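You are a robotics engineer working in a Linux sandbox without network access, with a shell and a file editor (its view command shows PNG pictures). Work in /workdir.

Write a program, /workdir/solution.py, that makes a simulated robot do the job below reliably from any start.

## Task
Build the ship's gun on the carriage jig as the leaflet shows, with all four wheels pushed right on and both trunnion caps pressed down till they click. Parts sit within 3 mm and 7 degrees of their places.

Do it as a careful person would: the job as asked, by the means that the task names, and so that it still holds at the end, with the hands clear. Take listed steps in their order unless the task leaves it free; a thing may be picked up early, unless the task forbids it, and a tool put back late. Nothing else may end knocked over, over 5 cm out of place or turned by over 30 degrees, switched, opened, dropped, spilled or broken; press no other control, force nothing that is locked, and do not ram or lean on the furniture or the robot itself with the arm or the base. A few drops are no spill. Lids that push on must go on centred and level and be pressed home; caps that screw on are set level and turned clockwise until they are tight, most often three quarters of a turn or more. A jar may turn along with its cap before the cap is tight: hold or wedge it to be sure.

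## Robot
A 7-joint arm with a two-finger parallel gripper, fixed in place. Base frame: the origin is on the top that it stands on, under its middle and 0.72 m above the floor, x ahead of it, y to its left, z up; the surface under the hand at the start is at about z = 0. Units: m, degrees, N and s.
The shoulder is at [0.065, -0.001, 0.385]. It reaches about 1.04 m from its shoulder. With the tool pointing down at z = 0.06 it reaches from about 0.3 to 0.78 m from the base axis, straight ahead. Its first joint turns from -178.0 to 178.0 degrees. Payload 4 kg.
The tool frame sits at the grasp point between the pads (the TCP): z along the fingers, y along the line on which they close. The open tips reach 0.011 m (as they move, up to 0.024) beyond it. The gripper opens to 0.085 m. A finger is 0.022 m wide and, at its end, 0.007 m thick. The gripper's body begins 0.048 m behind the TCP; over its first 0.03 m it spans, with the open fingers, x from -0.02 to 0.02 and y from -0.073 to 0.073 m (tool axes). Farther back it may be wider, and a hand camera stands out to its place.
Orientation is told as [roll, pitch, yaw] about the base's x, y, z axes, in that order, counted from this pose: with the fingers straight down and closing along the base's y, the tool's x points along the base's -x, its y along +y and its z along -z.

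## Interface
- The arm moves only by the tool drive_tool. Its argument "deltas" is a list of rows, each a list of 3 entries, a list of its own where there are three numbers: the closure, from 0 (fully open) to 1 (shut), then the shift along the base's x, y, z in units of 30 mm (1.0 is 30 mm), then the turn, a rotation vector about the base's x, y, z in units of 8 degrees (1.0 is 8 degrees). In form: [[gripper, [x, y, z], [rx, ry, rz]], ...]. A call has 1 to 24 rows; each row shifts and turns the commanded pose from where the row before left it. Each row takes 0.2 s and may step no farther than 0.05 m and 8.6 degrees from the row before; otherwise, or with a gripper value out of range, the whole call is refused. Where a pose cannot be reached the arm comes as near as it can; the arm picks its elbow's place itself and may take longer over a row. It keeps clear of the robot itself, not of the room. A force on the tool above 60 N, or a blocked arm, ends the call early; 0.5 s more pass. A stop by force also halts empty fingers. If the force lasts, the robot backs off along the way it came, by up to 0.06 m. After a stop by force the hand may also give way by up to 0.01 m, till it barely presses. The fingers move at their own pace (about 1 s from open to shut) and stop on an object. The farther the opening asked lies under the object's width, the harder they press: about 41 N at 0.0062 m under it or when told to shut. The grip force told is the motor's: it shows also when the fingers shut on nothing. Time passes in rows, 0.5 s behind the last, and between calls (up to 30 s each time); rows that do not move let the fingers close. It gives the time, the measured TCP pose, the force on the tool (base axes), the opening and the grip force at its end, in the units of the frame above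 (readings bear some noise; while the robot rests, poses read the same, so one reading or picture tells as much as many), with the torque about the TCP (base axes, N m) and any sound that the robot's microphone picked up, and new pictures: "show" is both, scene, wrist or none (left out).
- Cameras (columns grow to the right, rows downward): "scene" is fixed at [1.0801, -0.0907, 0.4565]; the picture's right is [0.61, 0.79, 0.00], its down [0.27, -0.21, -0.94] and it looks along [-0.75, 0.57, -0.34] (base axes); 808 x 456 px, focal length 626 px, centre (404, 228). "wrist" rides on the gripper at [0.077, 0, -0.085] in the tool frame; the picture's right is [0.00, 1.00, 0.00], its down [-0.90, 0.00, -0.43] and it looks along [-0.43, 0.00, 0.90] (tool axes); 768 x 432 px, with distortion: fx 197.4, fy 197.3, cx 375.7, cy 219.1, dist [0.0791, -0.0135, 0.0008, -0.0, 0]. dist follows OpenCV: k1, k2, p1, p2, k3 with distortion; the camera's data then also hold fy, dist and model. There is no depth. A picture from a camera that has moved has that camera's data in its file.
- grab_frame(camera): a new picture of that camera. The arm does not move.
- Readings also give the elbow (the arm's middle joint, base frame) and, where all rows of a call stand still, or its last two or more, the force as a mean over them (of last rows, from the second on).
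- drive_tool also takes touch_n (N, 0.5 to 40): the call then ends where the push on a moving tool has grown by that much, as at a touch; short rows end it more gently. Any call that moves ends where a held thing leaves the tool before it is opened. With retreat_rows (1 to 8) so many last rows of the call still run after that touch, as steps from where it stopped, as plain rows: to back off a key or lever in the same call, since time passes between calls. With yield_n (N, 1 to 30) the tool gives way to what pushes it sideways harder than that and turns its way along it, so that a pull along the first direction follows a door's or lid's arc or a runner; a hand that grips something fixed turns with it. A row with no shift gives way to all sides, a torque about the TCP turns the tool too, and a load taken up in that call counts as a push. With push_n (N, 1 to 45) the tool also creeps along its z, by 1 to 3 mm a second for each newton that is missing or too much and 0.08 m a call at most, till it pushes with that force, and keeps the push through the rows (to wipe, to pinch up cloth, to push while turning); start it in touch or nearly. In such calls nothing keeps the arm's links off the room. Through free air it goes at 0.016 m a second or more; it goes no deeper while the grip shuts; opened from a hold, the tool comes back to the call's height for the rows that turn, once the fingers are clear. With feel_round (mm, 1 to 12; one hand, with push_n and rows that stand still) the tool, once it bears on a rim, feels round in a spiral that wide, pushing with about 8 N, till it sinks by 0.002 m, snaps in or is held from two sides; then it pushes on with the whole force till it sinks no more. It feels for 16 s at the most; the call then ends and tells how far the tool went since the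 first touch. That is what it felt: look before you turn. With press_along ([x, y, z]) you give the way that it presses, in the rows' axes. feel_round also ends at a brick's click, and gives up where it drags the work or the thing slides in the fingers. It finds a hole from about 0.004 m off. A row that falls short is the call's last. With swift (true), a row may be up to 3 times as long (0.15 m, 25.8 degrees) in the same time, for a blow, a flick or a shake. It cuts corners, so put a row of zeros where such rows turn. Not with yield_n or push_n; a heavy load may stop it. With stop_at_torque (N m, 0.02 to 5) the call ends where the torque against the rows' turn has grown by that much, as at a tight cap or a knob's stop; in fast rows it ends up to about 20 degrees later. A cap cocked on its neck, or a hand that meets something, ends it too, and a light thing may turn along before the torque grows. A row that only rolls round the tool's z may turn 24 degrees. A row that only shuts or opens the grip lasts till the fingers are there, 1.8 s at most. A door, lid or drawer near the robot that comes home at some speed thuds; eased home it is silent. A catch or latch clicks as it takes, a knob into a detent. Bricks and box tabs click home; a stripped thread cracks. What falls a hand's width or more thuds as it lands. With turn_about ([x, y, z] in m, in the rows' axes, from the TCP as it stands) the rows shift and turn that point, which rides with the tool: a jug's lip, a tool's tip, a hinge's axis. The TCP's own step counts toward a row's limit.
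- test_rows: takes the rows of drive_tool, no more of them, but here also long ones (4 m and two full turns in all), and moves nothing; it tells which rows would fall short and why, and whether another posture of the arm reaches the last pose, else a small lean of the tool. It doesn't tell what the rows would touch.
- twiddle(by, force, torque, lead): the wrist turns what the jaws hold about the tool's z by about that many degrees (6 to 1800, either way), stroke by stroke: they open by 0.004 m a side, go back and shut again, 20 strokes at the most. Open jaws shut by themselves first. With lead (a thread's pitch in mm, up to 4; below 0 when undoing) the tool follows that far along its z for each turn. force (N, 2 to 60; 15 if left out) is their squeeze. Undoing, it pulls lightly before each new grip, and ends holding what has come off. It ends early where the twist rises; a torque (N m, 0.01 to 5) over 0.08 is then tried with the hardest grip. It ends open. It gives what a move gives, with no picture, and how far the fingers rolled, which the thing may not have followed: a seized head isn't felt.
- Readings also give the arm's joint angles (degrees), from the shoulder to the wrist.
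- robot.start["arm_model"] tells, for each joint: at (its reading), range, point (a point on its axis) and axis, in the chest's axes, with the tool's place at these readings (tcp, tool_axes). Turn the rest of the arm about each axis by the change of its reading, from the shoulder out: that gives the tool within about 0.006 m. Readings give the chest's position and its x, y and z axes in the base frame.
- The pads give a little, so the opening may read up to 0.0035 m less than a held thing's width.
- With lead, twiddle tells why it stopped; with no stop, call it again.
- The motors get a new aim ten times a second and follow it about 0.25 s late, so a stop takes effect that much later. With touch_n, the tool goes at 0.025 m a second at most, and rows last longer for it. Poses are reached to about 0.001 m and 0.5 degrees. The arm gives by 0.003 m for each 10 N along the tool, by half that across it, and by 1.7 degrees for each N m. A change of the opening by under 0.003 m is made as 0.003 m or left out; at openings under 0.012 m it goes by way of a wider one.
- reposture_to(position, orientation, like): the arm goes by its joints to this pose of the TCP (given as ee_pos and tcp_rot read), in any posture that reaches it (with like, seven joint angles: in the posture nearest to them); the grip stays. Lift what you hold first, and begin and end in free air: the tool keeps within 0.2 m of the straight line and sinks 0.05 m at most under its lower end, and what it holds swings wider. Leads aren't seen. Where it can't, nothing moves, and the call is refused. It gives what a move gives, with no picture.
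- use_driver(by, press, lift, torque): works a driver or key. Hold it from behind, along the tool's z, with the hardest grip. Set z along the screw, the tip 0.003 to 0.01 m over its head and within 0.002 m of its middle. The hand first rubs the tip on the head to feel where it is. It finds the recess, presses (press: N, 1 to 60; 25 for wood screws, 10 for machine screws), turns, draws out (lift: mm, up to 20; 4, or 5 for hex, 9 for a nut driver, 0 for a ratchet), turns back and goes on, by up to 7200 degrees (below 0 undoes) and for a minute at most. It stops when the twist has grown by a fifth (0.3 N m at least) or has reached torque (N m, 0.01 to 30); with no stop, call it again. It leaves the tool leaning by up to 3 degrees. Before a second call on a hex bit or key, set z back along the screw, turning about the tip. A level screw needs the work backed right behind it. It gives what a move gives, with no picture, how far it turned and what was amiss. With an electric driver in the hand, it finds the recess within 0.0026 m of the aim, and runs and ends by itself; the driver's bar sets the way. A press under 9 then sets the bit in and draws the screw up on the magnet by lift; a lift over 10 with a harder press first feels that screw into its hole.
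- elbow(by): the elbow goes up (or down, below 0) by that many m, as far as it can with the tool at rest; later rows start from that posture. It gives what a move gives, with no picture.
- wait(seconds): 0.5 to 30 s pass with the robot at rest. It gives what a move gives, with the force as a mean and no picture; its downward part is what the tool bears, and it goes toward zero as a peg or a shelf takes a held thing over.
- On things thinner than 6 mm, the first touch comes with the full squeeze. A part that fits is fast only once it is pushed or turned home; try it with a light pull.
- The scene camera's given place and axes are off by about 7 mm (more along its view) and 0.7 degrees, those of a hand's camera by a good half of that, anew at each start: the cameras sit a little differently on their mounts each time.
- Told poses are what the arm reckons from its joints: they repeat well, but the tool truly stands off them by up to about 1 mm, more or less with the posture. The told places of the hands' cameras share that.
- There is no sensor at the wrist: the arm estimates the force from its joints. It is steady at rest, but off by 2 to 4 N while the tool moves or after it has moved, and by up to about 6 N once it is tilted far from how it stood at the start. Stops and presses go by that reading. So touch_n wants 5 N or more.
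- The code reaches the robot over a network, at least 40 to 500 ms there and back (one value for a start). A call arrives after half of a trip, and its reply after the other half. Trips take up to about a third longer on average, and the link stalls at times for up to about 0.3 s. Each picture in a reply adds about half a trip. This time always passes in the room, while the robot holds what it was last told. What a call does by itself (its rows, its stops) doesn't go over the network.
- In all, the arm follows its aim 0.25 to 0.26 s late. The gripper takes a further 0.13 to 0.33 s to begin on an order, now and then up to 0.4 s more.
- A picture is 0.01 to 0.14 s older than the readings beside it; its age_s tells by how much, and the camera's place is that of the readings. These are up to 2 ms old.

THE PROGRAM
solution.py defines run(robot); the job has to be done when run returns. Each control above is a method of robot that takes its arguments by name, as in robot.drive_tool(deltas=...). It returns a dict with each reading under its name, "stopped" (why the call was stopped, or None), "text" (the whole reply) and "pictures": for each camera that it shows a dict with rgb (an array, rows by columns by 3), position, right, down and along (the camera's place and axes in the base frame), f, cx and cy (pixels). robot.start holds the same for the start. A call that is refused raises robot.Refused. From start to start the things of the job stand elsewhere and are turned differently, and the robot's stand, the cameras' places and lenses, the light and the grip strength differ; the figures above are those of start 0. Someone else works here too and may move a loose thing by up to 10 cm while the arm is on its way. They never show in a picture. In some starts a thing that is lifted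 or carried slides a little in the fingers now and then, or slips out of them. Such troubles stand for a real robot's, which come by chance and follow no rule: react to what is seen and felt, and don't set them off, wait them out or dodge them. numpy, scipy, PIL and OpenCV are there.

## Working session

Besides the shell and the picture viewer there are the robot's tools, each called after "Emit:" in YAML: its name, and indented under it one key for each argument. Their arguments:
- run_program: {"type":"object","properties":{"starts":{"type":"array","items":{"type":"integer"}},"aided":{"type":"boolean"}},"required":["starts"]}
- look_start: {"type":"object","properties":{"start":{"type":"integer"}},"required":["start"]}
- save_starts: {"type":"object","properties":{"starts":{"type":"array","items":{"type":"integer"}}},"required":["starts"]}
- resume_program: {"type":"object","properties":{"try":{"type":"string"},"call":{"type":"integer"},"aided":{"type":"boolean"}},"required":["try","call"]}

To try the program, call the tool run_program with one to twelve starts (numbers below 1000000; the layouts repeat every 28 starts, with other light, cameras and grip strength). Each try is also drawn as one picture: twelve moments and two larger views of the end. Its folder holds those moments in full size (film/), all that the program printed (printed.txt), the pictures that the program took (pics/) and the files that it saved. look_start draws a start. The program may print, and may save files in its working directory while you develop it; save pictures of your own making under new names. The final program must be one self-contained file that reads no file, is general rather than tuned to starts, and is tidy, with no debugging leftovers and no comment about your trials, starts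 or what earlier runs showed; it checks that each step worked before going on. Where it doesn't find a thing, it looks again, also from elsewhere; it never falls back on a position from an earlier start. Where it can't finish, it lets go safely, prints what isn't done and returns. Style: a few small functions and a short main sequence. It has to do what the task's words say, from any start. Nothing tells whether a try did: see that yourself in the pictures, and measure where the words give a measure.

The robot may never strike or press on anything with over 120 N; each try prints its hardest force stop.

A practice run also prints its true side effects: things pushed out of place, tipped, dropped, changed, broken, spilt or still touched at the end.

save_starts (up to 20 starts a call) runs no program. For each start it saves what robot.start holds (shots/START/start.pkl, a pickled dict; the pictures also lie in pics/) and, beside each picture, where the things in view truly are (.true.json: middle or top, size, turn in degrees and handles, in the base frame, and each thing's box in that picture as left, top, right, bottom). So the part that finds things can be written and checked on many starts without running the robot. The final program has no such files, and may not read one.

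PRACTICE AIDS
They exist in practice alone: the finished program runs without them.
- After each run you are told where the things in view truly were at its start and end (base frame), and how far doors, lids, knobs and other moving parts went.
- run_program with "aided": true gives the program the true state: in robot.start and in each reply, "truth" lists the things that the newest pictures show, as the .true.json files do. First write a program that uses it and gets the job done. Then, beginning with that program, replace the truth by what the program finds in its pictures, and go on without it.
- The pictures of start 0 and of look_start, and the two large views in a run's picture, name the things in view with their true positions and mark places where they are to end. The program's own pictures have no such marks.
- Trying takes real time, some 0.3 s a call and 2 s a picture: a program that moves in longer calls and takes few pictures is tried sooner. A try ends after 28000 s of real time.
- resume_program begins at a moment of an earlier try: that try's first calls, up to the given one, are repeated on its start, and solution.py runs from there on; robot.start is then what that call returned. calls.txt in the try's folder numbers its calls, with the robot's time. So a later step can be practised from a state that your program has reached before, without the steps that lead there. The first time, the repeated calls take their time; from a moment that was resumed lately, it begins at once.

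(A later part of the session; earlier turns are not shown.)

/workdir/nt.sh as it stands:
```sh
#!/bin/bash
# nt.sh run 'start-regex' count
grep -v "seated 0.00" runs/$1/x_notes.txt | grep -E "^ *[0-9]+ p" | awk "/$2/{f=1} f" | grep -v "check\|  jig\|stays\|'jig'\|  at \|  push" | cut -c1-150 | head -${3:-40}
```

Emit:
run_program:
  starts: [75,71,68,69,45,47,55,76,60,65]
  aided: true

```text
start 75: the program ran to its end; ended at 889 s after 511 calls; force stops 0; side effects: none; picture: runs/038_start75/film.png
truly, at the start (base frame, m): axletree middle [0.489, 0.532, 0.019], turned 21.0 degrees; carriage cheek middle [0.23, 0.184, 0.036], turned 90.0 degrees; axletree middle [0.433, 0.162, 0.019], turned 73.0 degrees; carriage cheek middle [0.285, 0.184, 0.036], turned 90.0 degrees; carriage wheel middle [0.38, 0.54, 0.024], turned 90.0 degrees; carriage wheel middle [0.336, 0.626, 0.024], turned -129.0 degrees; carriage wheel middle [0.435, 0.54, 0.024], turned 90.0 degrees; carriage wheel middle [0.471, 0.629, 0.024], turned 129.0 degrees; quoin middle [0.39, 0.036, 0.011], turned -171.0 degrees; gun barrel middle [0.26, 0.624, 0.028], turned 90.0 degrees; trunnion cap middle [0.38, 0.675, 0.021], turned 90.0 degrees; trunnion cap middle [0.435, 0.675, 0.021], turned 90.0 degrees; gun carriage leaflet middle [0.047, 0.465, 0.133], turned 87.0 degrees; carriage jig middle [0.305, 0.4, 0.027], turned 90.0 degrees; gun carriage board middle [0.34, 0.4, 0.014], turned 90.0 degrees
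truly, at the end (base frame, m): axletree middle [0.305, 0.356, 0.044], turned -90.0 degrees; carriage cheek middle [0.325, 0.4, 0.071], turned 90.0 degrees; axletree middle [0.305, 0.444, 0.044], turned 90.0 degrees; carriage cheek middle [0.285, 0.4, 0.071], turned 90.0 degrees; carriage wheel middle [0.27, 0.356, 0.044], turned -90.0 degrees; carriage wheel middle [0.34, 0.444, 0.043], turned -90.0 degrees; carriage wheel middle [0.34, 0.356, 0.044], turned 90.0 degrees; carriage wheel middle [0.27, 0.444, 0.043], turned 90.0 degrees; quoin middle [0.305, 0.351, 0.06], turned 90.0 degrees; gun barrel middle [0.305, 0.43, 0.087], turned 90.0 degrees; trunnion cap middle [0.284, 0.437, 0.096], turned -90.0 degrees; trunnion cap middle [0.325, 0.437, 0.096], turned -90.0 degrees; carriage jig middle [0.305, 0.4, 0.027], turned 90.0 degrees; gun carriage board middle [0.34, 0.4, 0.014], turned 90.0 degrees; gun carriage leaflet middle [0.047, 0.465, 0.133], turned 87.0 degrees
The gun is built.
real 1449 cpu 119 calls 511 pics 143

start 71: the program ran to its end; ended at 929 s after 526 calls; force stops 0; side effects: none; picture: runs/038_start71/film.png
truly, at the start (base frame, m): axletree middle [0.754, -0.274, 0.017], turned 19.0 degrees; carriage cheek middle [0.598, -0.273, 0.036], turned 135.0 degrees; axletree middle [0.624, -0.002, 0.019], turned 15.0 degrees; carriage cheek middle [0.637, -0.234, 0.036], turned 135.0 degrees; carriage wheel middle [0.453, 0.085, 0.024], turned 135.0 degrees; carriage wheel middle [0.409, 0.129, 0.024], turned 135.0 degrees; carriage wheel middle [0.569, 0.16, 0.015], turned 144.0 degrees; carriage wheel middle [0.445, 0.238, 0.024], turned 9.0 degrees; quoin middle [0.742, -0.053, 0.021], turned 55.0 degrees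; gun barrel middle [0.366, 0.005, 0.025], turned -151.0 degrees; trunnion cap middle [0.357, 0.18, 0.021], turned 135.0 degrees; trunnion cap middle [0.396, 0.219, 0.021], turned 135.0 degrees; carriage jig middle [0.499, -0.067, 0.027], turned 135.0 degrees; gun carriage board middle [0.523, -0.042, 0.014], turned 135.0 degrees; gun carriage leaflet middle [0.299, -0.282, 0.133], turned 124.0 degrees
truly, at the end (base frame, m): axletree middle [0.53, -0.098, 0.044], turned 135.0 degrees; carriage cheek middle [0.514, -0.054, 0.071], turned 135.0 degrees; axletree middle [0.468, -0.036, 0.044], turned 135.0 degrees; carriage cheek middle [0.485, -0.082, 0.071], turned 135.0 degrees; carriage wheel middle [0.505, -0.123, 0.043], turned -45.0 degrees; carriage wheel middle [0.555, -0.073, 0.043], turned 135.0 degrees; carriage wheel middle [0.443, -0.061, 0.043], turned -45.0 degrees; carriage wheel middle [0.493, -0.011, 0.044], turned 135.0 degrees; quoin middle [0.533, -0.101, 0.06], turned 135.0 degrees; gun barrel middle [0.477, -0.047, 0.087], turned 135.0 degrees; trunnion cap middle [0.459, -0.056, 0.096], turned 135.0 degrees; trunnion cap middle [0.488, -0.028, 0.096], turned 135.0 degrees; carriage jig middle [0.498, -0.067, 0.027], turned 135.0 degrees; gun carriage board middle [0.523, -0.042, 0.014], turned 135.0 degrees; gun carriage leaflet middle [0.299, -0.282, 0.133], turned 124.0 degrees
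the barrel slipped out of the fingers
The gun is built.
real 1407 cpu 129 calls 526 pics 149

start 68: the program ran to its end; ended at 1324 s after 748 calls; force stops 0; side effects: none; picture: runs/038_start68/film.png
truly, at the start (base frame, m): axletree middle [0.728, 0.385, 0.019], turned 6.0 degrees; carriage cheek middle [0.616, 0.33, 0.036], turned 180.0 degrees; axletree middle [0.734, 0.572, 0.017], turned 130.0 degrees; carriage cheek middle [0.616, 0.385, 0.036], turned 180.0 degrees; carriage wheel middle [0.26, 0.48, 0.024], turned 180.0 degrees; carriage wheel middle [0.198, 0.48, 0.024], turned 180.0 degrees; carriage wheel middle [0.26, 0.535, 0.024], turned 180.0 degrees; carriage wheel middle [0.198, 0.535, 0.024], turned 180.0 degrees; quoin middle [0.446, 0.494, 0.021], turned -86.0 degrees; gun barrel middle [0.203, 0.294, 0.022], turned 7.0 degrees; trunnion cap middle [0.125, 0.48, 0.021], turned 180.0 degrees; trunnion cap middle [0.125, 0.535, 0.021], turned 180.0 degrees; carriage jig middle [0.4, 0.405, 0.027], turned 180.0 degrees; gun carriage board middle [0.4, 0.44, 0.014], turned 180.0 degrees; gun carriage leaflet middle [0.391, 0.117, 0.133], turned -175.0 degrees
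truly, at the end (base frame, m): axletree middle [0.357, 0.406, 0.044], turned -180.0 degrees; carriage cheek middle [0.402, 0.386, 0.071], turned -180.0 degrees; axletree middle [0.445, 0.406, 0.044], turned -180.0 degrees; carriage cheek middle [0.564, 0.359, 0.014], turned 154.0 degrees; carriage wheel middle [0.26, 0.481, 0.025], turned -180.0 degrees; carriage wheel middle [0.198, 0.481, 0.025], turned -180.0 degrees; carriage wheel middle [0.26, 0.536, 0.025], turned -180.0 degrees; carriage wheel middle [0.198, 0.536, 0.025], turned -180.0 degrees; quoin middle [0.446, 0.495, 0.021], turned -86.0 degrees; gun barrel middle [0.203, 0.294, 0.022], turned 7.0 degrees; trunnion cap middle [0.125, 0.48, 0.021], turned -180.0 degrees; trunnion cap middle [0.125, 0.535, 0.021], turned -180.0 degrees; carriage jig middle [0.4, 0.406, 0.027], turned -180.0 degrees; gun carriage board middle [0.4, 0.441, 0.014], turned -180.0 degrees; gun carriage leaflet middle [0.391, 0.117, 0.133], turned -175.0 degrees
the cheek slipped out of the fingers
the cheek did not follow the fingers
the cheek did not follow the fingers
the cheek did not follow the fingers
the cheek did not follow the fingers
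the cheek did not follow the fingers
the cheek did not follow the fingers
the cheek did not follow the fingers
the cheek did not follow the fingers
the cheek did not follow the fingers
the cheek did not follow the fingers
the cheek did not follow the fingers
Stopped: the right cheek could not be fitted. Not fitted: right cheek, front right wheel, rear right wheel, front left wheel, rear left wheel, quoin, barrel, left trunnion cap, right trunnion cap
real 1961 cpu 222 calls 748 pics 260

start 69: the program ran to its end; ended at 726 s after 519 calls; force stops 0; side effects: none; picture: runs/038_start69/film.png
truly, at the start (base frame, m): axletree middle [0.435, 0.406, 0.019], turned 77.0 degrees; carriage cheek middle [0.18, 0.234, 0.036], turned 90.0 degrees; axletree middle [0.432, 0.24, 0.019], turned 166.0 degrees; carriage cheek middle [0.235, 0.234, 0.036], turned 90.0 degrees; carriage wheel middle [0.297, 0.595, 0.024], turned 144.0 degrees; carriage wheel middle [0.276, 0.682, 0.024], turned 174.0 degrees; carriage wheel middle [0.452, 0.599, 0.024], turned 158.0 degrees; carriage wheel middle [0.405, 0.685, 0.024], turned -10.0 degrees; quoin middle [0.313, 0.303, 0.021], turned 137.0 degrees; gun barrel middle [0.16, 0.681, 0.022], turned -101.0 degrees; trunnion cap middle [0.33, 0.725, 0.021], turned 90.0 degrees; trunnion cap middle [0.385, 0.725, 0.021], turned 90.0 degrees; carriage jig middle [0.255, 0.45, 0.027], turned 90.0 degrees; gun carriage board middle [0.29, 0.45, 0.014], turned 90.0 degrees; gun carriage leaflet middle [-0.017, 0.476, 0.133], turned 88.0 degrees
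truly, at the end (base frame, m): axletree middle [0.255, 0.406, 0.044], turned 90.0 degrees; carriage cheek middle [0.275, 0.449, 0.071], turned 90.0 degrees; axletree middle [0.255, 0.494, 0.044], turned 90.0 degrees; carriage cheek middle [0.235, 0.449, 0.071], turned 90.0 degrees; carriage wheel middle [0.29, 0.494, 0.043], turned -90.0 degrees; carriage wheel middle [0.22, 0.494, 0.043], turned 90.0 degrees; carriage wheel middle [0.29, 0.406, 0.043], turned -90.0 degrees; carriage wheel middle [0.22, 0.406, 0.043], turned -90.0 degrees; quoin middle [0.255, 0.4, 0.06], turned 90.0 degrees; gun barrel middle [0.256, 0.48, 0.087], turned 90.0 degrees; trunnion cap middle [0.235, 0.486, 0.096], turned -90.0 degrees; trunnion cap middle [0.275, 0.486, 0.096], turned 90.0 degrees; carriage jig middle [0.255, 0.45, 0.027], turned 90.0 degrees; gun carriage board middle [0.29, 0.45, 0.014], turned 90.0 degrees; gun carriage leaflet middle [-0.017, 0.476, 0.133], turned 88.0 degrees
The gun is built.
real 1294 cpu 120 calls 519 pics 144

start 45: the program ran to its end; ended at 1094 s after 713 calls; force stops 0; side effects: none; picture: runs/038_start45/film.png
truly, at the start (base frame, m): axletree middle [0.344, 0.582, 0.019], turned 6.0 degrees; carriage cheek middle [0.616, 0.33, 0.036], turned 180.0 degrees; axletree middle [0.493, 0.598, 0.019], turned 91.0 degrees; carriage cheek middle [0.616, 0.385, 0.036], turned 180.0 degrees; carriage wheel middle [0.26, 0.48, 0.024], turned -180.0 degrees; carriage wheel middle [0.198, 0.48, 0.024], turned -180.0 degrees; carriage wheel middle [0.247, 0.558, 0.024], turned -97.0 degrees; carriage wheel middle [0.167, 0.567, 0.024], turned 68.0 degrees; quoin middle [0.693, 0.426, 0.021], turned 157.0 degrees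; gun barrel middle [0.142, 0.335, 0.022], turned -86.0 degrees; trunnion cap middle [0.125, 0.48, 0.021], turned 180.0 degrees; trunnion cap middle [0.125, 0.535, 0.021], turned 180.0 degrees; carriage jig middle [0.4, 0.405, 0.027], turned 180.0 degrees; gun carriage board middle [0.4, 0.44, 0.014], turned 180.0 degrees; gun carriage leaflet middle [0.429, 0.117, 0.133], turned 175.0 degrees
truly, at the end (base frame, m): axletree middle [0.356, 0.405, 0.044], turned 0.0 degrees; carriage cheek middle [0.402, 0.425, 0.071], turned -180.0 degrees; axletree middle [0.444, 0.405, 0.044], turned -180.0 degrees; carriage cheek middle [0.402, 0.385, 0.071], turned 180.0 degrees; carriage wheel middle [0.356, 0.37, 0.043], turned -180.0 degrees; carriage wheel middle [0.444, 0.44, 0.043], turned -180.0 degrees; carriage wheel middle [0.444, 0.37, 0.043], turned 180.0 degrees; carriage wheel middle [0.356, 0.441, 0.043], turned 180.0 degrees; quoin middle [0.449, 0.406, 0.06], turned -180.0 degrees; gun barrel middle [0.371, 0.405, 0.087], turned 180.0 degrees; trunnion cap middle [0.365, 0.426, 0.096], turned 180.0 degrees; trunnion cap middle [0.365, 0.385, 0.096], turned -180.0 degrees; carriage jig middle [0.4, 0.405, 0.027], turned -180.0 degrees; gun carriage board middle [0.4, 0.44, 0.014], turned -180.0 degrees; gun carriage leaflet middle [0.429, 0.117, 0.133], turned 175.0 degrees
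the axletree is not where it was
the barrel did not follow the fingers
the barrel sags in the fingers
the trunnion cap is not where it was
The gun is built.
real 1586 cpu 157 calls 713 pics 220

start 47: the program ran to its end; ended at 983 s after 557 calls; force stops 0; side effects: none; picture: runs/038_start47/film.png
truly, at the start (base frame, m): axletree middle [0.489, 0.532, 0.019], turned 21.0 degrees; carriage cheek middle [0.23, 0.184, 0.036], turned 90.0 degrees; axletree middle [0.433, 0.162, 0.019], turned 73.0 degrees; carriage cheek middle [0.285, 0.184, 0.036], turned 90.0 degrees; carriage wheel middle [0.38, 0.54, 0.024], turned 90.0 degrees; carriage wheel middle [0.336, 0.626, 0.024], turned -129.0 degrees; carriage wheel middle [0.435, 0.54, 0.024], turned 90.0 degrees; carriage wheel middle [0.471, 0.629, 0.024], turned 129.0 degrees; quoin middle [0.39, 0.036, 0.011], turned -171.0 degrees; gun barrel middle [0.26, 0.623, 0.028], turned 90.0 degrees; trunnion cap middle [0.38, 0.675, 0.021], turned 90.0 degrees; trunnion cap middle [0.435, 0.675, 0.021], turned 90.0 degrees; gun carriage leaflet middle [0.047, 0.465, 0.133], turned 87.0 degrees; carriage jig middle [0.305, 0.4, 0.027], turned 90.0 degrees; gun carriage board middle [0.34, 0.4, 0.014], turned 90.0 degrees
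truly, at the end (base frame, m): axletree middle [0.305, 0.356, 0.044], turned -90.0 degrees; carriage cheek middle [0.326, 0.399, 0.071], turned 90.0 degrees; axletree middle [0.305, 0.444, 0.044], turned 90.0 degrees; carriage cheek middle [0.286, 0.399, 0.071], turned 90.0 degrees; carriage wheel middle [0.27, 0.356, 0.044], turned -90.0 degrees; carriage wheel middle [0.341, 0.444, 0.043], turned -90.0 degrees; carriage wheel middle [0.341, 0.356, 0.043], turned 90.0 degrees; carriage wheel middle [0.27, 0.444, 0.043], turned 90.0 degrees; quoin middle [0.305, 0.351, 0.06], turned 90.0 degrees; gun barrel middle [0.305, 0.429, 0.087], turned 90.0 degrees; trunnion cap middle [0.286, 0.436, 0.096], turned -90.0 degrees; trunnion cap middle [0.326, 0.436, 0.096], turned -90.0 degrees; carriage jig middle [0.305, 0.4, 0.027], turned 90.0 degrees; gun carriage board middle [0.34, 0.4, 0.014], turned 90.0 degrees; gun carriage leaflet middle [0.047, 0.465, 0.133], turned 87.0 degrees
the arm was stopped on its way
The gun is built.
real 1468 cpu 125 calls 557 pics 156

start 55: the program ran to its end; ended at 1008 s after 572 calls; force stops 0; side effects: none; picture: runs/038_start55/film.png
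truly, at the start (base frame, m): axletree middle [0.619, 0.511, 0.015], turned 30.0 degrees; carriage cheek middle [0.616, 0.23, 0.036], turned 180.0 degrees; axletree middle [0.465, 0.504, 0.016], turned 142.0 degrees; carriage cheek middle [0.616, 0.285, 0.036], turned 180.0 degrees; carriage wheel middle [0.26, 0.38, 0.024], turned 180.0 degrees; carriage wheel middle [0.175, 0.352, 0.024], turned -171.0 degrees; carriage wheel middle [0.239, 0.475, 0.024], turned 53.0 degrees; carriage wheel middle [0.176, 0.488, 0.024], turned 122.0 degrees; quoin middle [0.72, 0.409, 0.021], turned -87.0 degrees; gun barrel middle [0.214, 0.244, 0.022], turned 161.0 degrees; trunnion cap middle [0.125, 0.38, 0.021], turned 180.0 degrees; trunnion cap middle [0.125, 0.435, 0.021], turned -180.0 degrees; carriage jig middle [0.4, 0.305, 0.027], turned 180.0 degrees; gun carriage board middle [0.4, 0.34, 0.014], turned 180.0 degrees
truly, at the end (base frame, m): axletree middle [0.444, 0.305, 0.044], turned 0.0 degrees; carriage cheek middle [0.402, 0.285, 0.071], turned 180.0 degrees; axletree middle [0.356, 0.305, 0.044], turned 180.0 degrees; carriage cheek middle [0.402, 0.325, 0.071], turned 180.0 degrees; carriage wheel middle [0.444, 0.27, 0.043], turned 0.0 degrees; carriage wheel middle [0.444, 0.34, 0.043], turned 180.0 degrees; carriage wheel middle [0.356, 0.27, 0.044], turned 0.0 degrees; carriage wheel middle [0.356, 0.341, 0.044], turned 180.0 degrees; quoin middle [0.449, 0.305, 0.06], turned 180.0 degrees; gun barrel middle [0.371, 0.306, 0.087], turned -180.0 degrees; trunnion cap middle [0.365, 0.325, 0.096], turned 179.0 degrees; trunnion cap middle [0.365, 0.285, 0.096], turned 180.0 degrees; carriage jig middle [0.4, 0.305, 0.027], turned 180.0 degrees;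 gun carriage board middle [0.4, 0.34, 0.014], turned 180.0 degrees; gun carriage leaflet middle [0.464, 0.042, 0.133], turned -180.0 degrees
the quoin slipped out of the fingers
the quoin slipped out of the fingers
The gun is built.
real 1438 cpu 130 calls 572 pics 165

start 76: the program ran to its end; ended at 1082 s after 613 calls; force stops 0; side effects: none; picture: runs/038_start76/film.png
truly, at the start (base frame, m): axletree middle [0.307, 0.118, 0.019], turned -83.0 degrees; carriage cheek middle [0.18, 0.184, 0.036], turned 90.0 degrees; axletree middle [0.474, 0.35, 0.007], turned -6.0 degrees; carriage cheek middle [0.235, 0.184, 0.036], turned 90.0 degrees; carriage wheel middle [0.276, 0.565, 0.024], turned 17.0 degrees; carriage wheel middle [0.289, 0.644, 0.024], turned -109.0 degrees; carriage wheel middle [0.439, 0.568, 0.024], turned 61.0 degrees; carriage wheel middle [0.431, 0.637, 0.024], turned -49.0 degrees; quoin middle [0.361, 0.369, 0.021], turned -64.0 degrees; gun barrel middle [0.21, 0.623, 0.028], turned 90.0 degrees; trunnion cap middle [0.33, 0.675, 0.021], turned 90.0 degrees; trunnion cap middle [0.385, 0.675, 0.021], turned 90.0 degrees; carriage jig middle [0.255, 0.4, 0.027], turned 90.0 degrees; gun carriage board middle [0.29, 0.4, 0.014], turned 90.0 degrees; gun carriage leaflet middle [-0.044, 0.437, 0.133], turned 93.0 degrees
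truly, at the end (base frame, m): axletree middle [0.255, 0.444, 0.044], turned -90.0 degrees; carriage cheek middle [0.18, 0.184, 0.036], turned 90.0 degrees; axletree middle [0.471, 0.406, 0.007], turned 6.0 degrees; carriage cheek middle [0.235, 0.184, 0.036], turned 90.0 degrees; carriage wheel middle [0.276, 0.565, 0.024], turned 17.0 degrees; carriage wheel middle [0.289, 0.644, 0.024], turned -109.0 degrees; carriage wheel middle [0.439, 0.568, 0.024], turned 61.0 degrees; carriage wheel middle [0.431, 0.637, 0.024], turned -49.0 degrees; quoin middle [0.361, 0.369, 0.021], turned -64.0 degrees; gun barrel middle [0.21, 0.623, 0.028], turned 90.0 degrees; trunnion cap middle [0.33, 0.675, 0.021], turned 90.0 degrees; trunnion cap middle [0.385, 0.675, 0.021], turned 90.0 degrees; carriage jig middle [0.255, 0.4, 0.027], turned 90.0 degrees; gun carriage board middle [0.29, 0.4, 0.014], turned 90.0 degrees; gun carriage leaflet middle [-0.044, 0.437, 0.133], turned 93.0 degrees
the fingers missed the axletree
the fingers missed the axletree
the fingers missed the axletree
the fingers missed the axletree
the fingers missed the axletree
the fingers missed the axletree
the fingers missed the axletree
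the fingers missed the axletree
the fingers missed the axletree
the fingers missed the axletree
the fingers missed the axletree
the fingers missed the axletree
Stopped: the rear axletree could not be fitted. Not fitted: rear axletree, left cheek, right cheek, front right wheel, rear right wheel, front left wheel, rear left wheel, quoin, barrel, left trunnion cap, right trunnion cap
real 1241 cpu 167 calls 613 pics 223

start 60: the program ran to its end; ended at 907 s after 587 calls; force stops 0; side effects: none; picture: runs/038_start60/film.png
truly, at the start (base frame, m): axletree middle [0.706, 0.497, 0.019], turned -80.0 degrees; carriage cheek middle [0.616, 0.33, 0.036], turned -180.0 degrees; axletree middle [0.586, 0.58, 0.019], turned -126.0 degrees; carriage cheek middle [0.616, 0.385, 0.036], turned -180.0 degrees; carriage wheel middle [0.237, 0.445, 0.024], turned -24.0 degrees; carriage wheel middle [0.198, 0.48, 0.024], turned 180.0 degrees; carriage wheel middle [0.239, 0.64, 0.005], turned 164.0 degrees; carriage wheel middle [0.198, 0.535, 0.024], turned 180.0 degrees; quoin middle [0.399, 0.584, 0.021], turned -142.0 degrees; gun barrel middle [0.176, 0.36, 0.028], turned -180.0 degrees; trunnion cap middle [0.125, 0.48, 0.021], turned 180.0 degrees; trunnion cap middle [0.125, 0.535, 0.021], turned 180.0 degrees
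truly, at the end (base frame, m): axletree middle [0.356, 0.405, 0.044], turned 180.0 degrees; carriage cheek middle [0.401, 0.386, 0.071], turned -180.0 degrees; axletree middle [0.444, 0.405, 0.044], turned 180.0 degrees; carriage cheek middle [0.402, 0.426, 0.071], turned -180.0 degrees; carriage wheel middle [0.445, 0.441, 0.043], turned 0.0 degrees; carriage wheel middle [0.356, 0.37, 0.043], turned 180.0 degrees; carriage wheel middle [0.444, 0.37, 0.043], turned 180.0 degrees; carriage wheel middle [0.357, 0.44, 0.043], turned 180.0 degrees; quoin middle [0.449, 0.406, 0.06], turned 179.0 degrees; gun barrel middle [0.371, 0.406, 0.087], turned 180.0 degrees; trunnion cap middle [0.365, 0.426, 0.096], turned 180.0 degrees; trunnion cap middle [0.364, 0.385, 0.096], turned -180.0 degrees; carriage jig middle [0.4, 0.405, 0.027], turned -180.0 degrees; gun carriage board middle [0.4, 0.44, 0.014], turned -180.0 degrees; gun carriage leaflet middle [0.501, 0.138, 0.133], turned -176.0 degrees
the cheek slipped out of the fingers
The gun is built.
real 1422 cpu 138 calls 587 pics 169

start 65: the program ran to its end; ended at 668 s after 452 calls; force stops 0; side effects: none; picture: runs/038_start65/film.png
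truly, at the start (base frame, m): axletree middle [0.468, 0.599, 0.017], turned -37.0 degrees; carriage cheek middle [0.616, 0.33, 0.036], turned 180.0 degrees; axletree middle [0.54, 0.452, 0.019], turned 94.0 degrees; carriage cheek middle [0.616, 0.385, 0.036], turned 180.0 degrees; carriage wheel middle [0.26, 0.48, 0.024], turned 180.0 degrees; carriage wheel middle [0.154, 0.446, 0.024], turned 163.0 degrees; carriage wheel middle [0.26, 0.535, 0.024], turned 180.0 degrees; carriage wheel middle [0.198, 0.535, 0.024], turned 180.0 degrees; quoin middle [0.628, 0.594, 0.021], turned -107.0 degrees; gun barrel middle [0.417, 0.311, 0.022], turned -179.0 degrees; trunnion cap middle [0.125, 0.48, 0.021], turned 180.0 degrees; trunnion cap middle [0.125, 0.535, 0.021], turned 180.0 degrees; gun carriage leaflet middle [0.47, 0.116, 0.133], turned -177.0 degrees; carriage jig middle [0.4, 0.405, 0.027], turned 180.0 degrees; gun carriage board middle [0.4, 0.44, 0.014], turned 180.0 degrees
truly, at the end (base frame, m): axletree middle [0.444, 0.405, 0.044], turned 0.0 degrees; carriage cheek middle [0.402, 0.385, 0.071], turned 180.0 degrees; axletree middle [0.356, 0.405, 0.044], turned -180.0 degrees; carriage cheek middle [0.402, 0.425, 0.071], turned -180.0 degrees; carriage wheel middle [0.444, 0.44, 0.043], turned -180.0 degrees; carriage wheel middle [0.356, 0.44, 0.043], turned -180.0 degrees; carriage wheel middle [0.444, 0.37, 0.044], turned -180.0 degrees; carriage wheel middle [0.356, 0.37, 0.043], turned -180.0 degrees; quoin middle [0.449, 0.405, 0.06], turned -180.0 degrees; gun barrel middle [0.371, 0.405, 0.087], turned -180.0 degrees; trunnion cap middle [0.364, 0.425, 0.096], turned 179.0 degrees; trunnion cap middle [0.365, 0.385, 0.096], turned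 -180.0 degrees; carriage jig middle [0.4, 0.405, 0.027], turned -180.0 degrees; gun carriage board middle [0.4, 0.44, 0.014], turned -180.0 degrees; gun carriage leaflet middle [0.47, 0.116, 0.133], turned -177.0 degrees
The gun is built.
real 1191 cpu 108 calls 452 pics 124
```

```bash
cd /workdir
./nt.sh 038_start76 'plan front' 45; echo; ./nt.sh 038_start68 'slipped' 45
```

```text
 26 p11  plan front axletree 0.96 [  0.0   0.0 -35.7   0.0   0.0 -90.0] 28 28
 39 p15  picked axletree [ 0.3 -0.9  0.5 -0.1 -0.0  0.1] 14.10 21.30
 42 p16    slid [-0.0  0.2  0.4  0.0 -0.5 -0.1] 0.62 TRUE [ 0.8  0.6  0.0 -0.1]
 46 p17    slid [-0.0  0.0  0.1  0.1 -0.1 -0.0] 0.58 TRUE [0.4 0.1 0.0 0.6]
 55 p19  regrip axletree 0.00 [  24.4    0.0  -10.0 -127.3   -0.0  127.3] 74 74
 65 p22  !! [0.4756, 0.3487, 0.0343] [1.2, 2.1, -0.2] stopped in row 1: the held thing left the tool; the commanded pose is 
 66 p22  PRINT the fingers missed the axletree
 99 p36  regrip axletree 0.00 [  24.4    0.0  -10.0 -127.3   -0.0  127.3] 74 74
111 p39  PRINT the fingers missed the axletree
143 p53  regrip axletree 0.00 [  24.4    0.0  -10.0 -127.3   -0.0  127.3] 74 74
155 p56  PRINT the fingers missed the axletree
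189 p70  regrip axletree 0.00 [  24.4    0.0  -10.0 -127.3   -0.0  127.3] 74 74
200 p73  PRINT the fingers missed the axletree
232 p87  regrip axletree 0.00 [  24.4    0.0  -10.0 -127.3   -0.0  127.3] 74 74
245 p90  PRINT the fingers missed the axletree
277 p104 regrip axletree 0.00 [  24.4    0.0  -10.0 -127.3   -0.0  127.3] 74 74
291 p107 PRINT the fingers missed the axletree
325 p121 regrip axletree 0.00 [  24.4    0.0  -10.0 -127.3   -0.0  127.3] 74 74
337 p124 PRINT the fingers missed the axletree
371 p138 regrip axletree 0.00 [  24.4    0.0  -10.0 -127.3   -0.0  127.3] 74 74
384 p141 PRINT the fingers missed the axletree
417 p155 regrip axletree 0.00 [  24.4    0.0  -10.0 -127.3   -0.0  127.3] 74 74
430 p158 PRINT the fingers missed the axletree
462 p172 regrip axletree 0.00 [  24.4    0.0  -10.0 -127.3   -0.0  127.3] 74 74
479 p175 PRINT the fingers missed the axletree
513 p189 regrip axletree 0.00 [  24.4    0.0  -10.0 -127.3   -0.0  127.3] 74 74
531 p192 PRINT the fingers missed the axletree
563 p206 regrip axletree 0.00 [  24.4    0.0  -10.0 -127.3   -0.0  127.3] 74 74
577 p209 PRINT the fingers missed the axletree
611 p223 PRINT Stopped: the rear axletree could not be fitted. Not fitted: rear axletree, left cheek, right cheek, front right wheel, rear right wheel
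613 p223 PRINT real 1241 cpu 167 calls 613 pics 223

211 p58  PRINT the cheek slipped out of the fingers
249 p74  drag cheek [602.6 351.2  23.7] [-40.0   0.0   0.0] (array([ 0., -0.,  0.]), np.float64(180.0))
252 p74    on top [-0.7  0.4 -0.2] [ 0.6  0.1 -2.1]
253 p74    dragged [-36.8   0.0  -5.3] [ 4.6 -1.1  6.7]
262 p78  drag cheek [568.2 352.0  13.6] [ 6.9 39.4  0.0] (array([ 0., -0.,  0.]), np.float64(80.0))
265 p78    on top [-4.8 -0.3  0.1] [-0.5 -0.5 -0.2]
266 p78    dragged [ 3.1 37.6 -0.1] [-1.5 -4.5  7.2]
271 p80    rival 146.94 0.01 0.17
271 p80    lost cheek 0.17
271 p80  PRINT the cheek did not follow the fingers
308 p96  drag cheek [568.5 352.2  13.6] [ 6.9 39.4  0.0] (array([ 0., -0.,  0.]), np.float64(80.0))
312 p96    on top [-3.2 -1.0  0.1] [-1.0 -1.5 -1.8]
313 p96    dragged [ 5.1 36.4  0.2] [-2.5 -4.7  7.9]
318 p98    rival 87.84 0.01 0.21
318 p98    lost cheek 0.21
318 p98  PRINT the cheek did not follow the fingers
356 p114 drag cheek [568.4 352.4  13.6] [ 6.9 39.4  0.0] (array([ 0., -0.,  0.]), np.float64(80.0))
360 p114   on top [-4.1 -1.1 -0.1] [-0.9 -0.6  3.6]
361 p114   dragged [ 4.5 36.0 -0.4] [-1.1 -5.8  7.6]
366 p116   rival 87.69 0.01 0.20
366 p116   lost cheek 0.20
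366 p116 PRINT the cheek did not follow the fingers
404 p132 drag cheek [567.9 353.1  13.6] [ 6.9 39.4  0.0] (array([ 0., -0.,  0.]), np.float64(80.0))
408 p132   on top [-2.6  0.1  0.2] [-0.6  1.5  0.6]
409 p132   dragged [ 4.3 37.4 -0.1] [-1.8 -5.3  6.1]
414 p134   rival 90.19 0.02 0.13
414 p134   lost cheek 0.13
414 p134 PRINT the cheek did not follow the fingers
452 p150 drag cheek [566.7 353.9  13.6] [ 6.9 39.4  0.0] (array([ 0., -0.,  0.]), np.float64(80.0))
456 p150   on top [-1.8 -1.1  0.0] [ 0.8  1.5 -0.6]
457 p150   dragged [ 5.5 36.9 -0.2] [ 0.1 -4.0  6.6]
463 p152   rival 84.63 0.02 0.21
463 p152   lost cheek 0.21
463 p152 PRINT the cheek did not follow the fingers
500 p168 drag cheek [566.2 355.0  13.6] [ 6.9 39.4  0.0] (array([ 0., -0.,  0.]), np.float64(80.0))
504 p168   on top [-3.2  1.9  0.1] [-1.2  0.2 -2.3]
505 p168   dragged [ 1.7 41.7 -6.9] [-0.3  1.6 -2.2]
510 p170   rival 87.60 0.01 0.20
510 p170   lost cheek 0.20
510 p170 PRINT the cheek did not follow the fingers
546 p186 drag cheek [565.9 355.4  13.6] [ 6.9 39.4  0.0] (array([ 0., -0.,  0.]), np.float64(80.0))
550 p186   on top [-0.7 -2.5 -0.2] [ 0.1 -0.4 -0.5]
551 p186   dragged [ 8.0 35.1  0.0] [ 0.2 -6.6  7.8]
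556 p188   rival 87.31 0.02 0.21
556 p188   lost cheek 0.21
```

```bash
cd /workdir && cat lg.py; cat src/d_fit.py
```

```text
from lib import *
import lib,pickle,glob,sys
from mont import mont
lib.note=lambda *a:None
KN={k.name:k for k in KINDS}
class Log:
    def __init__(s,run):
        s.dir='runs/'+run
        d=pickle.load(open(s.dir+'/x_log.pkl','rb')); s.__dict__.update(d)
    def raw(s,k):
        h=s.shots[k]; p=dict(h['pic']); p['rgb']=cv2.imdecode(p['rgb'],1); return View(p,h['tool'],h['gap'])
    def view(s,k,raw=False):
        h=s.shots[k]; p=dict(h['pic']); p['rgb']=cv2.imdecode(p['rgb'],1)
        v=View(p,h['tool'],h['gap'])
        v.mask_hand(); s.camera_seat=s.seat
        if not hasattr(s,'mount'): s.mount=find_mount([s.raw(j) for j in range(11)])
        if s.mat is not None and not raw: Bench.prepare(s,v)
        v.parts=[Part(KN[n],P,SEATS[st] if isinstance(st,int) else None) for n,P,st in h['parts']]; v.held=h['held']; v.truth=h['truth']
        if v.held: v.parts[v.held[0]].pose=v.tool@inv(v.held[1])
        return v
def draw(v,parts,c=None,half=(70,70),s=3,gamma=0.7):
    im=v.rgb.clip(0,255).astype(np.uint8)[...,::-1]; half=np.array(half)
    if c is None: o=np.zeros(2,int)
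    else:
        u=v.project(c).round().astype(int).clip(0,[767,431]); o=u-half
        im=np.pad(im,((300,300),(300,300),(0,0)))[o[1]+300:o[1]+300+2*half[1],o[0]+300:o[0]+300+2*half[0]]
    im=cv2.resize(im,None,fx=s,fy=s,interpolation=cv2.INTER_CUBIC)
    im=(255*(im/255.)**gamma).astype(np.uint8)
    for p in parts:
        _,px,n,out=visible_edges(v,p,[q for q in parts if q is not p])
        for q,oo in zip(((px-o+0.5)*s-0.5).round().astype(int),out):
            if 0<=q[0]<im.shape[1] and 0<=q[1]<im.shape[0]: im[q[1],q[0]]=(0,255,0) if oo else (255,255,0)
    return im
def show(run,ks,nc=3,out='v/a.png',half=(130,100),s=2,over=True,at=(0,0,20)):
    L=Log(run); ims=[]
    for k in ks:
        v=L.view(k); im=draw(v,v.parts if over else [],None if half is None else apply(v.tool,at),half or (0,0),s)
        cv2.putText(im,str(k),(3,15),0,.55,(0,255,255),1); ims.append(im)
    mont(ims,nc,out)


# ---------------------------------------------------------------- finding parts

FOUND, WELL_FOUND = 0.38, 0.5
LOOSE = (8, 8, 4, 8, 8, 10)

# Each colour's tint against the mat's (red over green, green over blue, brightness), and spread.
COLOURS = {
    "mat": ((0.0, 0.0, -0.1), (0.06, 0.06, 0.6)),
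    "pale": ((0.15, 0.14, 0.45), (0.06, 0.07, 0.4)),
    "black": ((0.19, 0.08, -0.9), (0.06, 0.07, 0.35)),
    "wood": ((0.57, 0.43, -0.4), (0.12, 0.12, 0.7)),
    "red": ((0.9, 0.21, -0.6), (0.2, 0.09, 0.7)),
    "yellow": ((0.34, 0.73, 0.2), (0.12, 0.19, 0.7)),
}


def classify(view, mat):
    """Gives the view a map for each colour: how likely each pixel is to be of it.

    Small white spots next to yellow are glare on the brass.
    """
    tint = view.tint - mat
    odds = {name: (1 + (((tint - np.float32(mean)) / np.float32(spread)) ** 2).sum(2) / 6) ** -4
            for name, (mean, spread) in COLOURS.items()}
    total = sum(odds.values()) + 1e-5
    view.likeness = {name: odd / total for name, odd in odds.items()}
    spots = cv2.morphologyEx(np.float32(view.rgb.min(2) > 215), cv2.MORPH_TOPHAT, np.ones((25, 25)))
    yellow = view.likeness["yellow"]
    view.likeness["yellow"] = np.maximum(yellow, spots * cv2.dilate(yellow, np.ones((21, 21))))


def silhouette(view, shape, pose):
    mask = np.zeros(view.clear.shape, np.uint8)
    eye = apply(inv(pose), view.camera[:3, 3])
    faces = apply(pose, shape.faces[((eye - shape.faces[:, 0]) * shape.normals).sum(1) > 0])
    faces = faces[(apply(inv(view.camera), faces)[..., 2] > 15).all(1)]
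    for face in (view.project(faces) * 16).astype(np.int32):
        cv2.fillConvexPoly(mask, face, 1, shift=4)
    return mask


def behind_board(eye, points, board):
    """Which points lie beside the board, and so low that its edge hides them from the eye."""
    eye, points = apply(inv(board), eye), apply(inv(board), points)
    crossings = points + (eye - points) * points[:, 2:].clip(None, 0) / (points[:, 2:] - eye[2])
    return (abs(crossings[:, :2]) < BOARD_HALF).all(1) & (abs(points[:, :2]) > BOARD_HALF).any(1)


def hidden(eye, points, parts):
    """Which points have a face of one of the parts between them and the eye."""
    rays, covered = points - eye, np.zeros(len(points), bool)
    for part in parts:
        if part.kind is FIXTURES:
            covered |= behind_board(eye, points, part.pose)
        shape, towards = part.kind.shape, part.middle - eye
        near = np.flatnonzero(norm(np.cross(unit(rays), towards)) < shape.radius)
        local = rays[near] @ part.pose[:3, :3]
        faces = shape.faces - apply(inv(part.pose), eye)
        depth = (faces[:, 0] * shape.normals).sum(1)
        faces, normals, depth = faces[depth < 0], shape.normals[depth < 0], depth[depth < 0]
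        hit = local @ normals.T < depth - 0.25
        for k in range(3):
            hit &= local @ np.cross(faces[:, k - 1], faces[:, k]).T <= 0
        covered[near] |= hit.any(1)
    return covered


def visible_edges(view, part, others):
    """The part's edge points in sight, their outward normals in the picture, and which outline it."""
    shape, eye = part.kind.shape, view.camera[:3, 3]
    to_eye = unit(apply(inv(part.pose), eye) - shape.edge)
    left, right = (to_eye * shape.left).sum(1), (to_eye * shape.right).sum(1)
    outline = (left > 0) != (right > 0)
    pick = np.flatnonzero(outline | (shape.sharp & (np.minimum(left, right) > 0.2)))
    points = apply(part.pose, shape.edge[pick])
    pick = pick[view.sees(points) & ~hidden(eye, points, [part, *others])] if len(pick) else pick
    pixels, ahead, outward = (view.project(apply(part.pose, shape.edge[pick] + 0.1 * way[pick]))
                              for way in (0 * shape.along, shape.along, shape.left + shape.right))
    normals = unit(ahead - pixels) @ [[0, 1], [-1, 0]]
    normals *= np.where(((outward - pixels) * normals).sum(1) < 0, -1, 1)[:, None]
    return shape.edge[pick], pixels, normals, outline[pick]


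def match_edges(view, part, others, reach):
    """Looks across each of the part's edges, up to reach pixels, for the edge in the picture.

    Returns the edge points, the pixels found, the normals, a weight and the distance of each.
    """
    points, pixels, normals, outline = visible_edges(view, part, others)
    if len(points) == 0:
        return points, pixels, normals, np.zeros(0), np.zeros(0)
    steps = np.arange(-reach - 2, reach + 2.1, 0.5)
    line = pixels[:, None] + steps[:, None] * normals[:, None]
    strip = line[:, :, None] + np.array([-0.8, 0, 0.8])[:, None] * (normals @ [[0, 1], [-1, 0]])[:, None, None]
    rgb = sample(view.rgb, strip).mean(2)
    change = (rgb[:, 2:] - rgb[:, :-2]) @ [[2, 0, 0.4], [-2, 2, 0.4], [0, -2, 0.2]]
    strength = norm(change)[:, 3:-3] / (rgb.mean((1, 2))[:, None] + 20)
    likeness = sample(view.likeness[part.kind.colour], line)
    inner, outer = likeness[:, :-8], likeness[:, 8:]
    fitting = np.where(outline[:, None], (0.1 + inner) * (1 - 0.6 * outer), 0.6 * inner * outer)
    fitting *= sample(view.clear, line[:, 8:]) * sample(view.clear, line[:, :-8])
    summit = (strength >= np.roll(strength, 1, 1)) & (strength >= np.roll(strength, -1, 1))
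    summit[:, [0, -1]] = False
    worth = summit * np.minimum(strength / 0.15, 1.5) * fitting * np.exp(-(steps[4:-4] / reach) ** 2)
    rows, best = np.arange(len(points)), worth.argmax(1).clip(1, worth.shape[1] - 2)
    place, height = peaks(strength[rows[:, None], best[:, None] + [-1, 0, 1]])
    distance = steps[4] + 0.5 * (best + place - 1)
    weight = summit[rows, best] * fitting[rows, best] * np.clip((height - 0.03) / 0.12, 0, 1)
    return points, pixels + distance[:, None] * normals, normals, weight, distance


def moved(parts, motion):
    return [Part(part.kind, motion @ part.pose) for part in parts]


def fit(parts, views, others, spread, frame=None, reaches=(6, 3, 2)):
    """The motion that lays the edges of the parts, moved as one, on those in the views.

    The spread is how far they may be off, along and about the axes of the frame.
    """
    frame = shift(*parts[0].middle) if frame is None else frame
    values, back = np.zeros(6), inv(frame)
    for reach in reaches:
        copies = moved(parts, frame @ nudge(values) @ back)
        matches, tolerance = [], reach / 5
        for view, (part, copy) in itertools.product(views, zip(parts, copies)):
            rest = [other for other in copies if other is not copy] + others
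            points, pixels, normals, weight, _ = match_edges(view, copy, rest, reach)
            matches.append((view, apply(back @ part.pose, points), pixels, normals,
                            np.sqrt(weight * 250 / max(len(weight), 120))))

        def errors(step):
            pose, rows = frame @ nudge(values + step), [(values + step) / spread]
            for view, points, pixels, normals, scale in matches:
                miss = ((view.project(apply(pose, points)) - pixels) * normals).sum(1) / tolerance
                rows.append(scale * np.sign(miss) * tolerance * np.sqrt(np.log1p(miss ** 2)))
            return np.concatenate(rows)

        values = values + least_squares(errors, np.zeros(6), method="lm", max_nfev=70,
                                        xtol=1e-3, ftol=1e-4).x
    return frame @ nudge(values) @ back


def refit(part, views, others, spread=LOOSE, frame=None, reaches=(6, 3, 2)):
    """A copy of the part, fitted to the views, and its support."""
    copy = Part(part.kind, fit([part], views, others, spread, frame, reaches) @ part.pose)
    return copy, support(copy, views, others)


def refit_around(part, views, others, spread=LOOSE):
    """The same as refit, but where that fits poorly, clearly better fits close by are sought."""
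    found = refit(part, views, others, spread)
    if found[1] < WELL_FOUND:
        rivals = [refit(Part(part.kind, part.pose @ shift(*step)), views, others)
                  for step in 8 * np.vstack([np.eye(3), -np.eye(3)])]
        rival = max(rivals, key=lambda pair: pair[1])
        if rival[1] > max(1.3 * found[1], FOUND):
            return rival
    return found


def visible_skin(view, part, others):
    """Points on the part that the view shows, and their share of those that face it."""
    shape, eye = part.kind.shape, view.camera[:3, 3]
    points = apply(part.pose, shape.skin[:300])
    facing = (unit(eye - points) * (shape.skin_normals[:300] @ part.pose[:3, :3].T)).sum(1) > 0.3
    shown = facing & view.sees(points) & ~hidden(eye, points, [part, *others])
    return points[shown], shown.sum() / facing.sum()


def visibility(part, views, others):
    return max((visible_skin(view, part, others)[1] for view in views), default=0)


def in_sight(part, views, others):
    return visibility(part, views, others) > 0.35


def support(part, views, others):
    """How well the views bear out the part's pose, from 0 to 1."""
    edges = filled = count = 0
    for view in views:
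        *_, weight, distance = match_edges(view, part, others, 2)
        points = visible_skin(view, part, others)[0]
        if len(weight) > 10 and len(points) > 5:
            edges += (np.minimum(weight / 0.4, 1) * np.exp(-(distance / 0.9) ** 2)).sum()
            filled += sample(view.likeness[part.kind.colour], view.project(points)).mean() * len(weight)
            count += len(weight)
    return edges * filled / max(count, 1) ** 2


def group_support(parts, views, others):
    rests = [others + [other for other in parts if other is not part] for part in parts]
    return np.average([support(part, views, rest) for part, rest in zip(parts, rests)],
                      weights=[visibility(part, views, rest) + 1e-6 for part, rest in zip(parts, rests)])


def sweep(group, views):
    """Rough motions on the board that lay the colours of the jig and its load on those in view."""
    jig, ticks = group[0], np.arange(-126, 127, 6)
    shifts = np.array([(x, y, 0) for x in ticks for y in ticks])
    rim = [(x, y, 0) for x in range(-84, 85, 14) for y in range(-60, 61, 12) if abs(x) == 84 or abs(y) == 60]
    marks, found = [("mat", apply(jig.pose, rim))], []
    for part in group:
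        points = apply(part.pose, part.kind.shape.skin[:250 if part is jig else 50])
        marks.append((part.kind.colour, points[~hidden(jig.middle + 900 * Z, points, group)]))
    for yaw in range(-48, 49, 6):
        spin = jig.pose @ turn(Z, yaw) @ inv(jig.pose)
        votes = sum(sample(view.likeness[colour] * view.clear,
                           view.project(apply(spin, points) + shifts[:, None])).sum(1)
                    for view in views for colour, points in marks if len(points))
        found.append((votes.max(), shift(*shifts[votes.argmax()]) @ spin))
    return [motion for _, motion in sorted(found, key=lambda pair: -pair[0])[:4]]


def unexplained(view, colour, others, area):
    """Where the view shows a colour, within an area, that the other parts don't account for.

    Also gives the mask of the pixels that count.
    """
    counts = np.zeros(view.clear.shape, np.uint8)
    rim = np.vstack([np.linspace(a, b, 30) for a, b in zip(area, np.roll(area, -1, 0))])
    rim = rim[apply(inv(view.camera), rim)[:, 2] > 15]
    if len(rim):
        cv2.fillPoly(counts, [view.project(rim).astype(np.int32)], 1)
    for other in others:
        mask = silhouette(view, other.kind.shape, other.pose)
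        if other.kind.colour == colour:
            counts[cv2.dilate(mask, np.ones((5, 5))) > 0] = 0
        else:
            counts[(mask > 0) & (view.likeness[colour] < 0.5)] = 0
    counts = counts * view.clear
    return view.likeness[colour] * counts, counts


def patches(views, kind, others, area, heights=(5, 13, 20)):
    """The places where the views agree on a patch of the kind's colour, the largest first."""
    cell, low, high = 2.0, area.min(0) - 20, area.max(0) + 20
    ground = np.dstack(np.meshgrid(np.arange(low[0], high[0], cell), np.arange(low[1], high[1], cell)))
    levels = np.concatenate([np.insert(ground, 2, low[2] + 20 + z, axis=2) for z in heights])
    votes, voters = 0, 1e-12
    for view in views:
        likeness, counts = unexplained(view, kind.colour, others, area)
        pixels = view.project(levels)
        weight = view.sees(levels) / norm(levels - view.camera[:3, 3]) ** 3
        votes, voters = votes + weight * sample(likeness, pixels), voters + weight * sample(counts, pixels)
    agreed = (votes / (voters + 500.0 ** -3)).reshape(-1, *ground.shape[:2]) > 0.6
    mask = cv2.morphologyEx(agreed.any(0).astype(np.uint8), cv2.MORPH_OPEN, np.ones((3, 3)))
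    _, labels, stats, _ = cv2.connectedComponentsWithStats(mask)
    sides = np.sort(kind.shape.high - kind.shape.low)
    return [levels[(agreed & (labels == k)).reshape(levels.shape[:2])].mean(0) for k in np.argsort(-stats[:, 4])
            if k and 0.2 * sides[0] * sides[2] < stats[k, 4] * cell ** 2 < 5 * sides[1] * sides[2]]


def best_views(views, place, count):
    """The views that show a place and its surroundings best."""
    ring = place + corners(-20, 20, -20, 20, 0, 0)
    return sorted((view for view in views if view.sees(ring).mean() > 0.4),
                  key=lambda view: norm(view.camera[:3, 3] - place) / view.sees(ring).mean() ** 2)[:count]


def lying_at(kind, rest, yaw, place, floor):
    """The pose of a part that lies one way, with its middle over a place."""
    pose = turn(Z, yaw) @ rest
    middle = apply(pose, kind.shape.middle)
    return shift(*(place - middle)[:2], floor - apply(pose, kind.shape.hull)[:, 2].min()) @ pose


def guesses(view, kind, place, floor, evidence):
    """For each way of lying, the poses whose silhouettes cover the evidence best."""
    poses = []
    for rest in kind.rests:
        scored = []
        for yaw in np.arange(0, 360, 6 if kind.shape.radius > 55 else 12):
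            pose = lying_at(kind, rest, yaw, place, floor)
            mask = np.pad(silhouette(view, kind.shape, pose), 100)
            x, y, w, h = cv2.boundingRect(mask)
            if w == 0:
                continue
            inside = mask[y - 4:y + h + 4, x - 4:x + w + 4].astype(np.float32)
            rim = cv2.dilate(inside, np.ones((7, 7))) - inside
            scores = cv2.matchTemplate(evidence[y - 24:y + h + 24, x - 24:x + w + 24],
                                       inside - rim, cv2.TM_CCORR)
            _, score, _, at = cv2.minMaxLoc(scores)
            middle = apply(pose, kind.shape.middle)
            target = view.on_level(view.project(middle) + at - 20, middle[2])
            scored.append((score, yaw, shift(*(target - middle)) @ pose))
        scored.sort(key=lambda guess: -guess[0])
        for score, _, pose in scored:
            if sum(rest is r for r, _, _ in poses) < 3 and not any(
                    rest is r and norm(difference(kind, p, pose)[3:]) < 30 for r, _, p in poses):
                poses.append((rest, score, pose))
    top = max((score for _, score, _ in poses), default=0)
    return [pose for _, score, pose in poses if score > 0.55 * top > 0]


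def difference(kind, a, b):
    """The least offset between two poses of a part, its symmetry allowed for."""
    least = min((offset(a, b @ twin) for twin in kind.twins), key=lambda d: norm(d[3:]))
    if kind is WHEELS:
        axis = (inv(a) @ b)[:3, 1]
        least[3:] = np.degrees(np.cross(Y, axis * np.sign(axis[1] + 1e-9)))
        least[3:] *= np.degrees(np.arccos(min(abs(axis[1]), 1))) / (norm(least[3:]) + 1e-9)
    return least


def merit(found):
    """The support of a fitted part, with a bonus for standing upright."""
    part, score = found
    return score * (1.13 if part and max((part.pose @ twin)[2, 2] for twin in part.kind.twins) > 0.9 else 1)


def identify(kind, place, floor, views, others, area):
    """The part of this kind that best explains the views around a place, and its support."""
    views = best_views(views, place, 3)
    if not views:
        return None, 0
    likeness, counts = unexplained(views[0], kind.colour, others, area)
    evidence = np.pad((2 * likeness - counts).astype(np.float32), 100)
    fits = [refit(Part(kind, pose), views, others, reaches=(9, 6, 3, 2))
            for pose in guesses(views[0], kind, place, floor, evidence)]
    return max(fits, key=merit, default=(None, 0))


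def tumbled(kind, place, floor, views, others, area):
    """Poses near a place, turned any way, at which the part's skin has its colour in all views."""
    random, shape, count = np.random.default_rng(0), kind.shape, 400
    points, maps = shape.skin[:100] - shape.middle, []
    for view in views:
        likeness, counts = unexplained(view, kind.colour, others, area)
        maps.append((2 * likeness - counts).astype(np.float32))

    def worth(spins, places, maps):
        clouds = points @ spins.transpose(0, 2, 1) + places[:, None]
        return (sum(sample(image, view.project(clouds)).mean(1) for view, image in zip(views, maps))
                - 0.1 * (floor - clouds[..., 2].min(1)).clip(0))

    spins, places = Rotation.from_quat(random.normal(size=(count, 4))).as_matrix(), np.tile(place, (count, 1))
    for blur, degrees, step in ((6, 14, 4), (3, 7, 2), (1.5, 3, 1)):
        blurred = [cv2.GaussianBlur(image, (0, 0), blur) for image in maps]
        scores = worth(spins, places, blurred)
        for _ in range(40):
            new_spins = Rotation.from_rotvec(random.normal(0, degrees, (count, 3)), degrees=True).as_matrix() @ spins
            new_places = places + random.normal(0, step, (count, 3))
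            new_scores = worth(new_spins, new_places, blurred)
            better = new_scores > scores
            spins[better], places[better], scores[better] = new_spins[better], new_places[better], new_scores[better]
    poses = []
    for index in np.argsort(-scores):
        pose = shift(*places[index])
        pose[:3, :3] = spins[index]
        pose = pose @ shift(*-shape.middle)
        if len(poses) < 14 and all(norm(difference(kind, old, pose)[3:]) > 25 for old in poses):
            poses.append(pose)
    return poses


def identify_tumbled(kind, place, floor, views, others, area):
    """The same as identify, for a part that leans on something or lies on top of it."""
    views = best_views(views, place, 4)
    fits = [refit(Part(kind, pose), views, others, (6, 6, 6, 12, 12, 12), reaches=(6, 4, 3, 2))
            for pose in (tumbled(kind, place, floor, views, others, area) if views else ())]
    return max(fits, key=merit, default=(None, 0))
```

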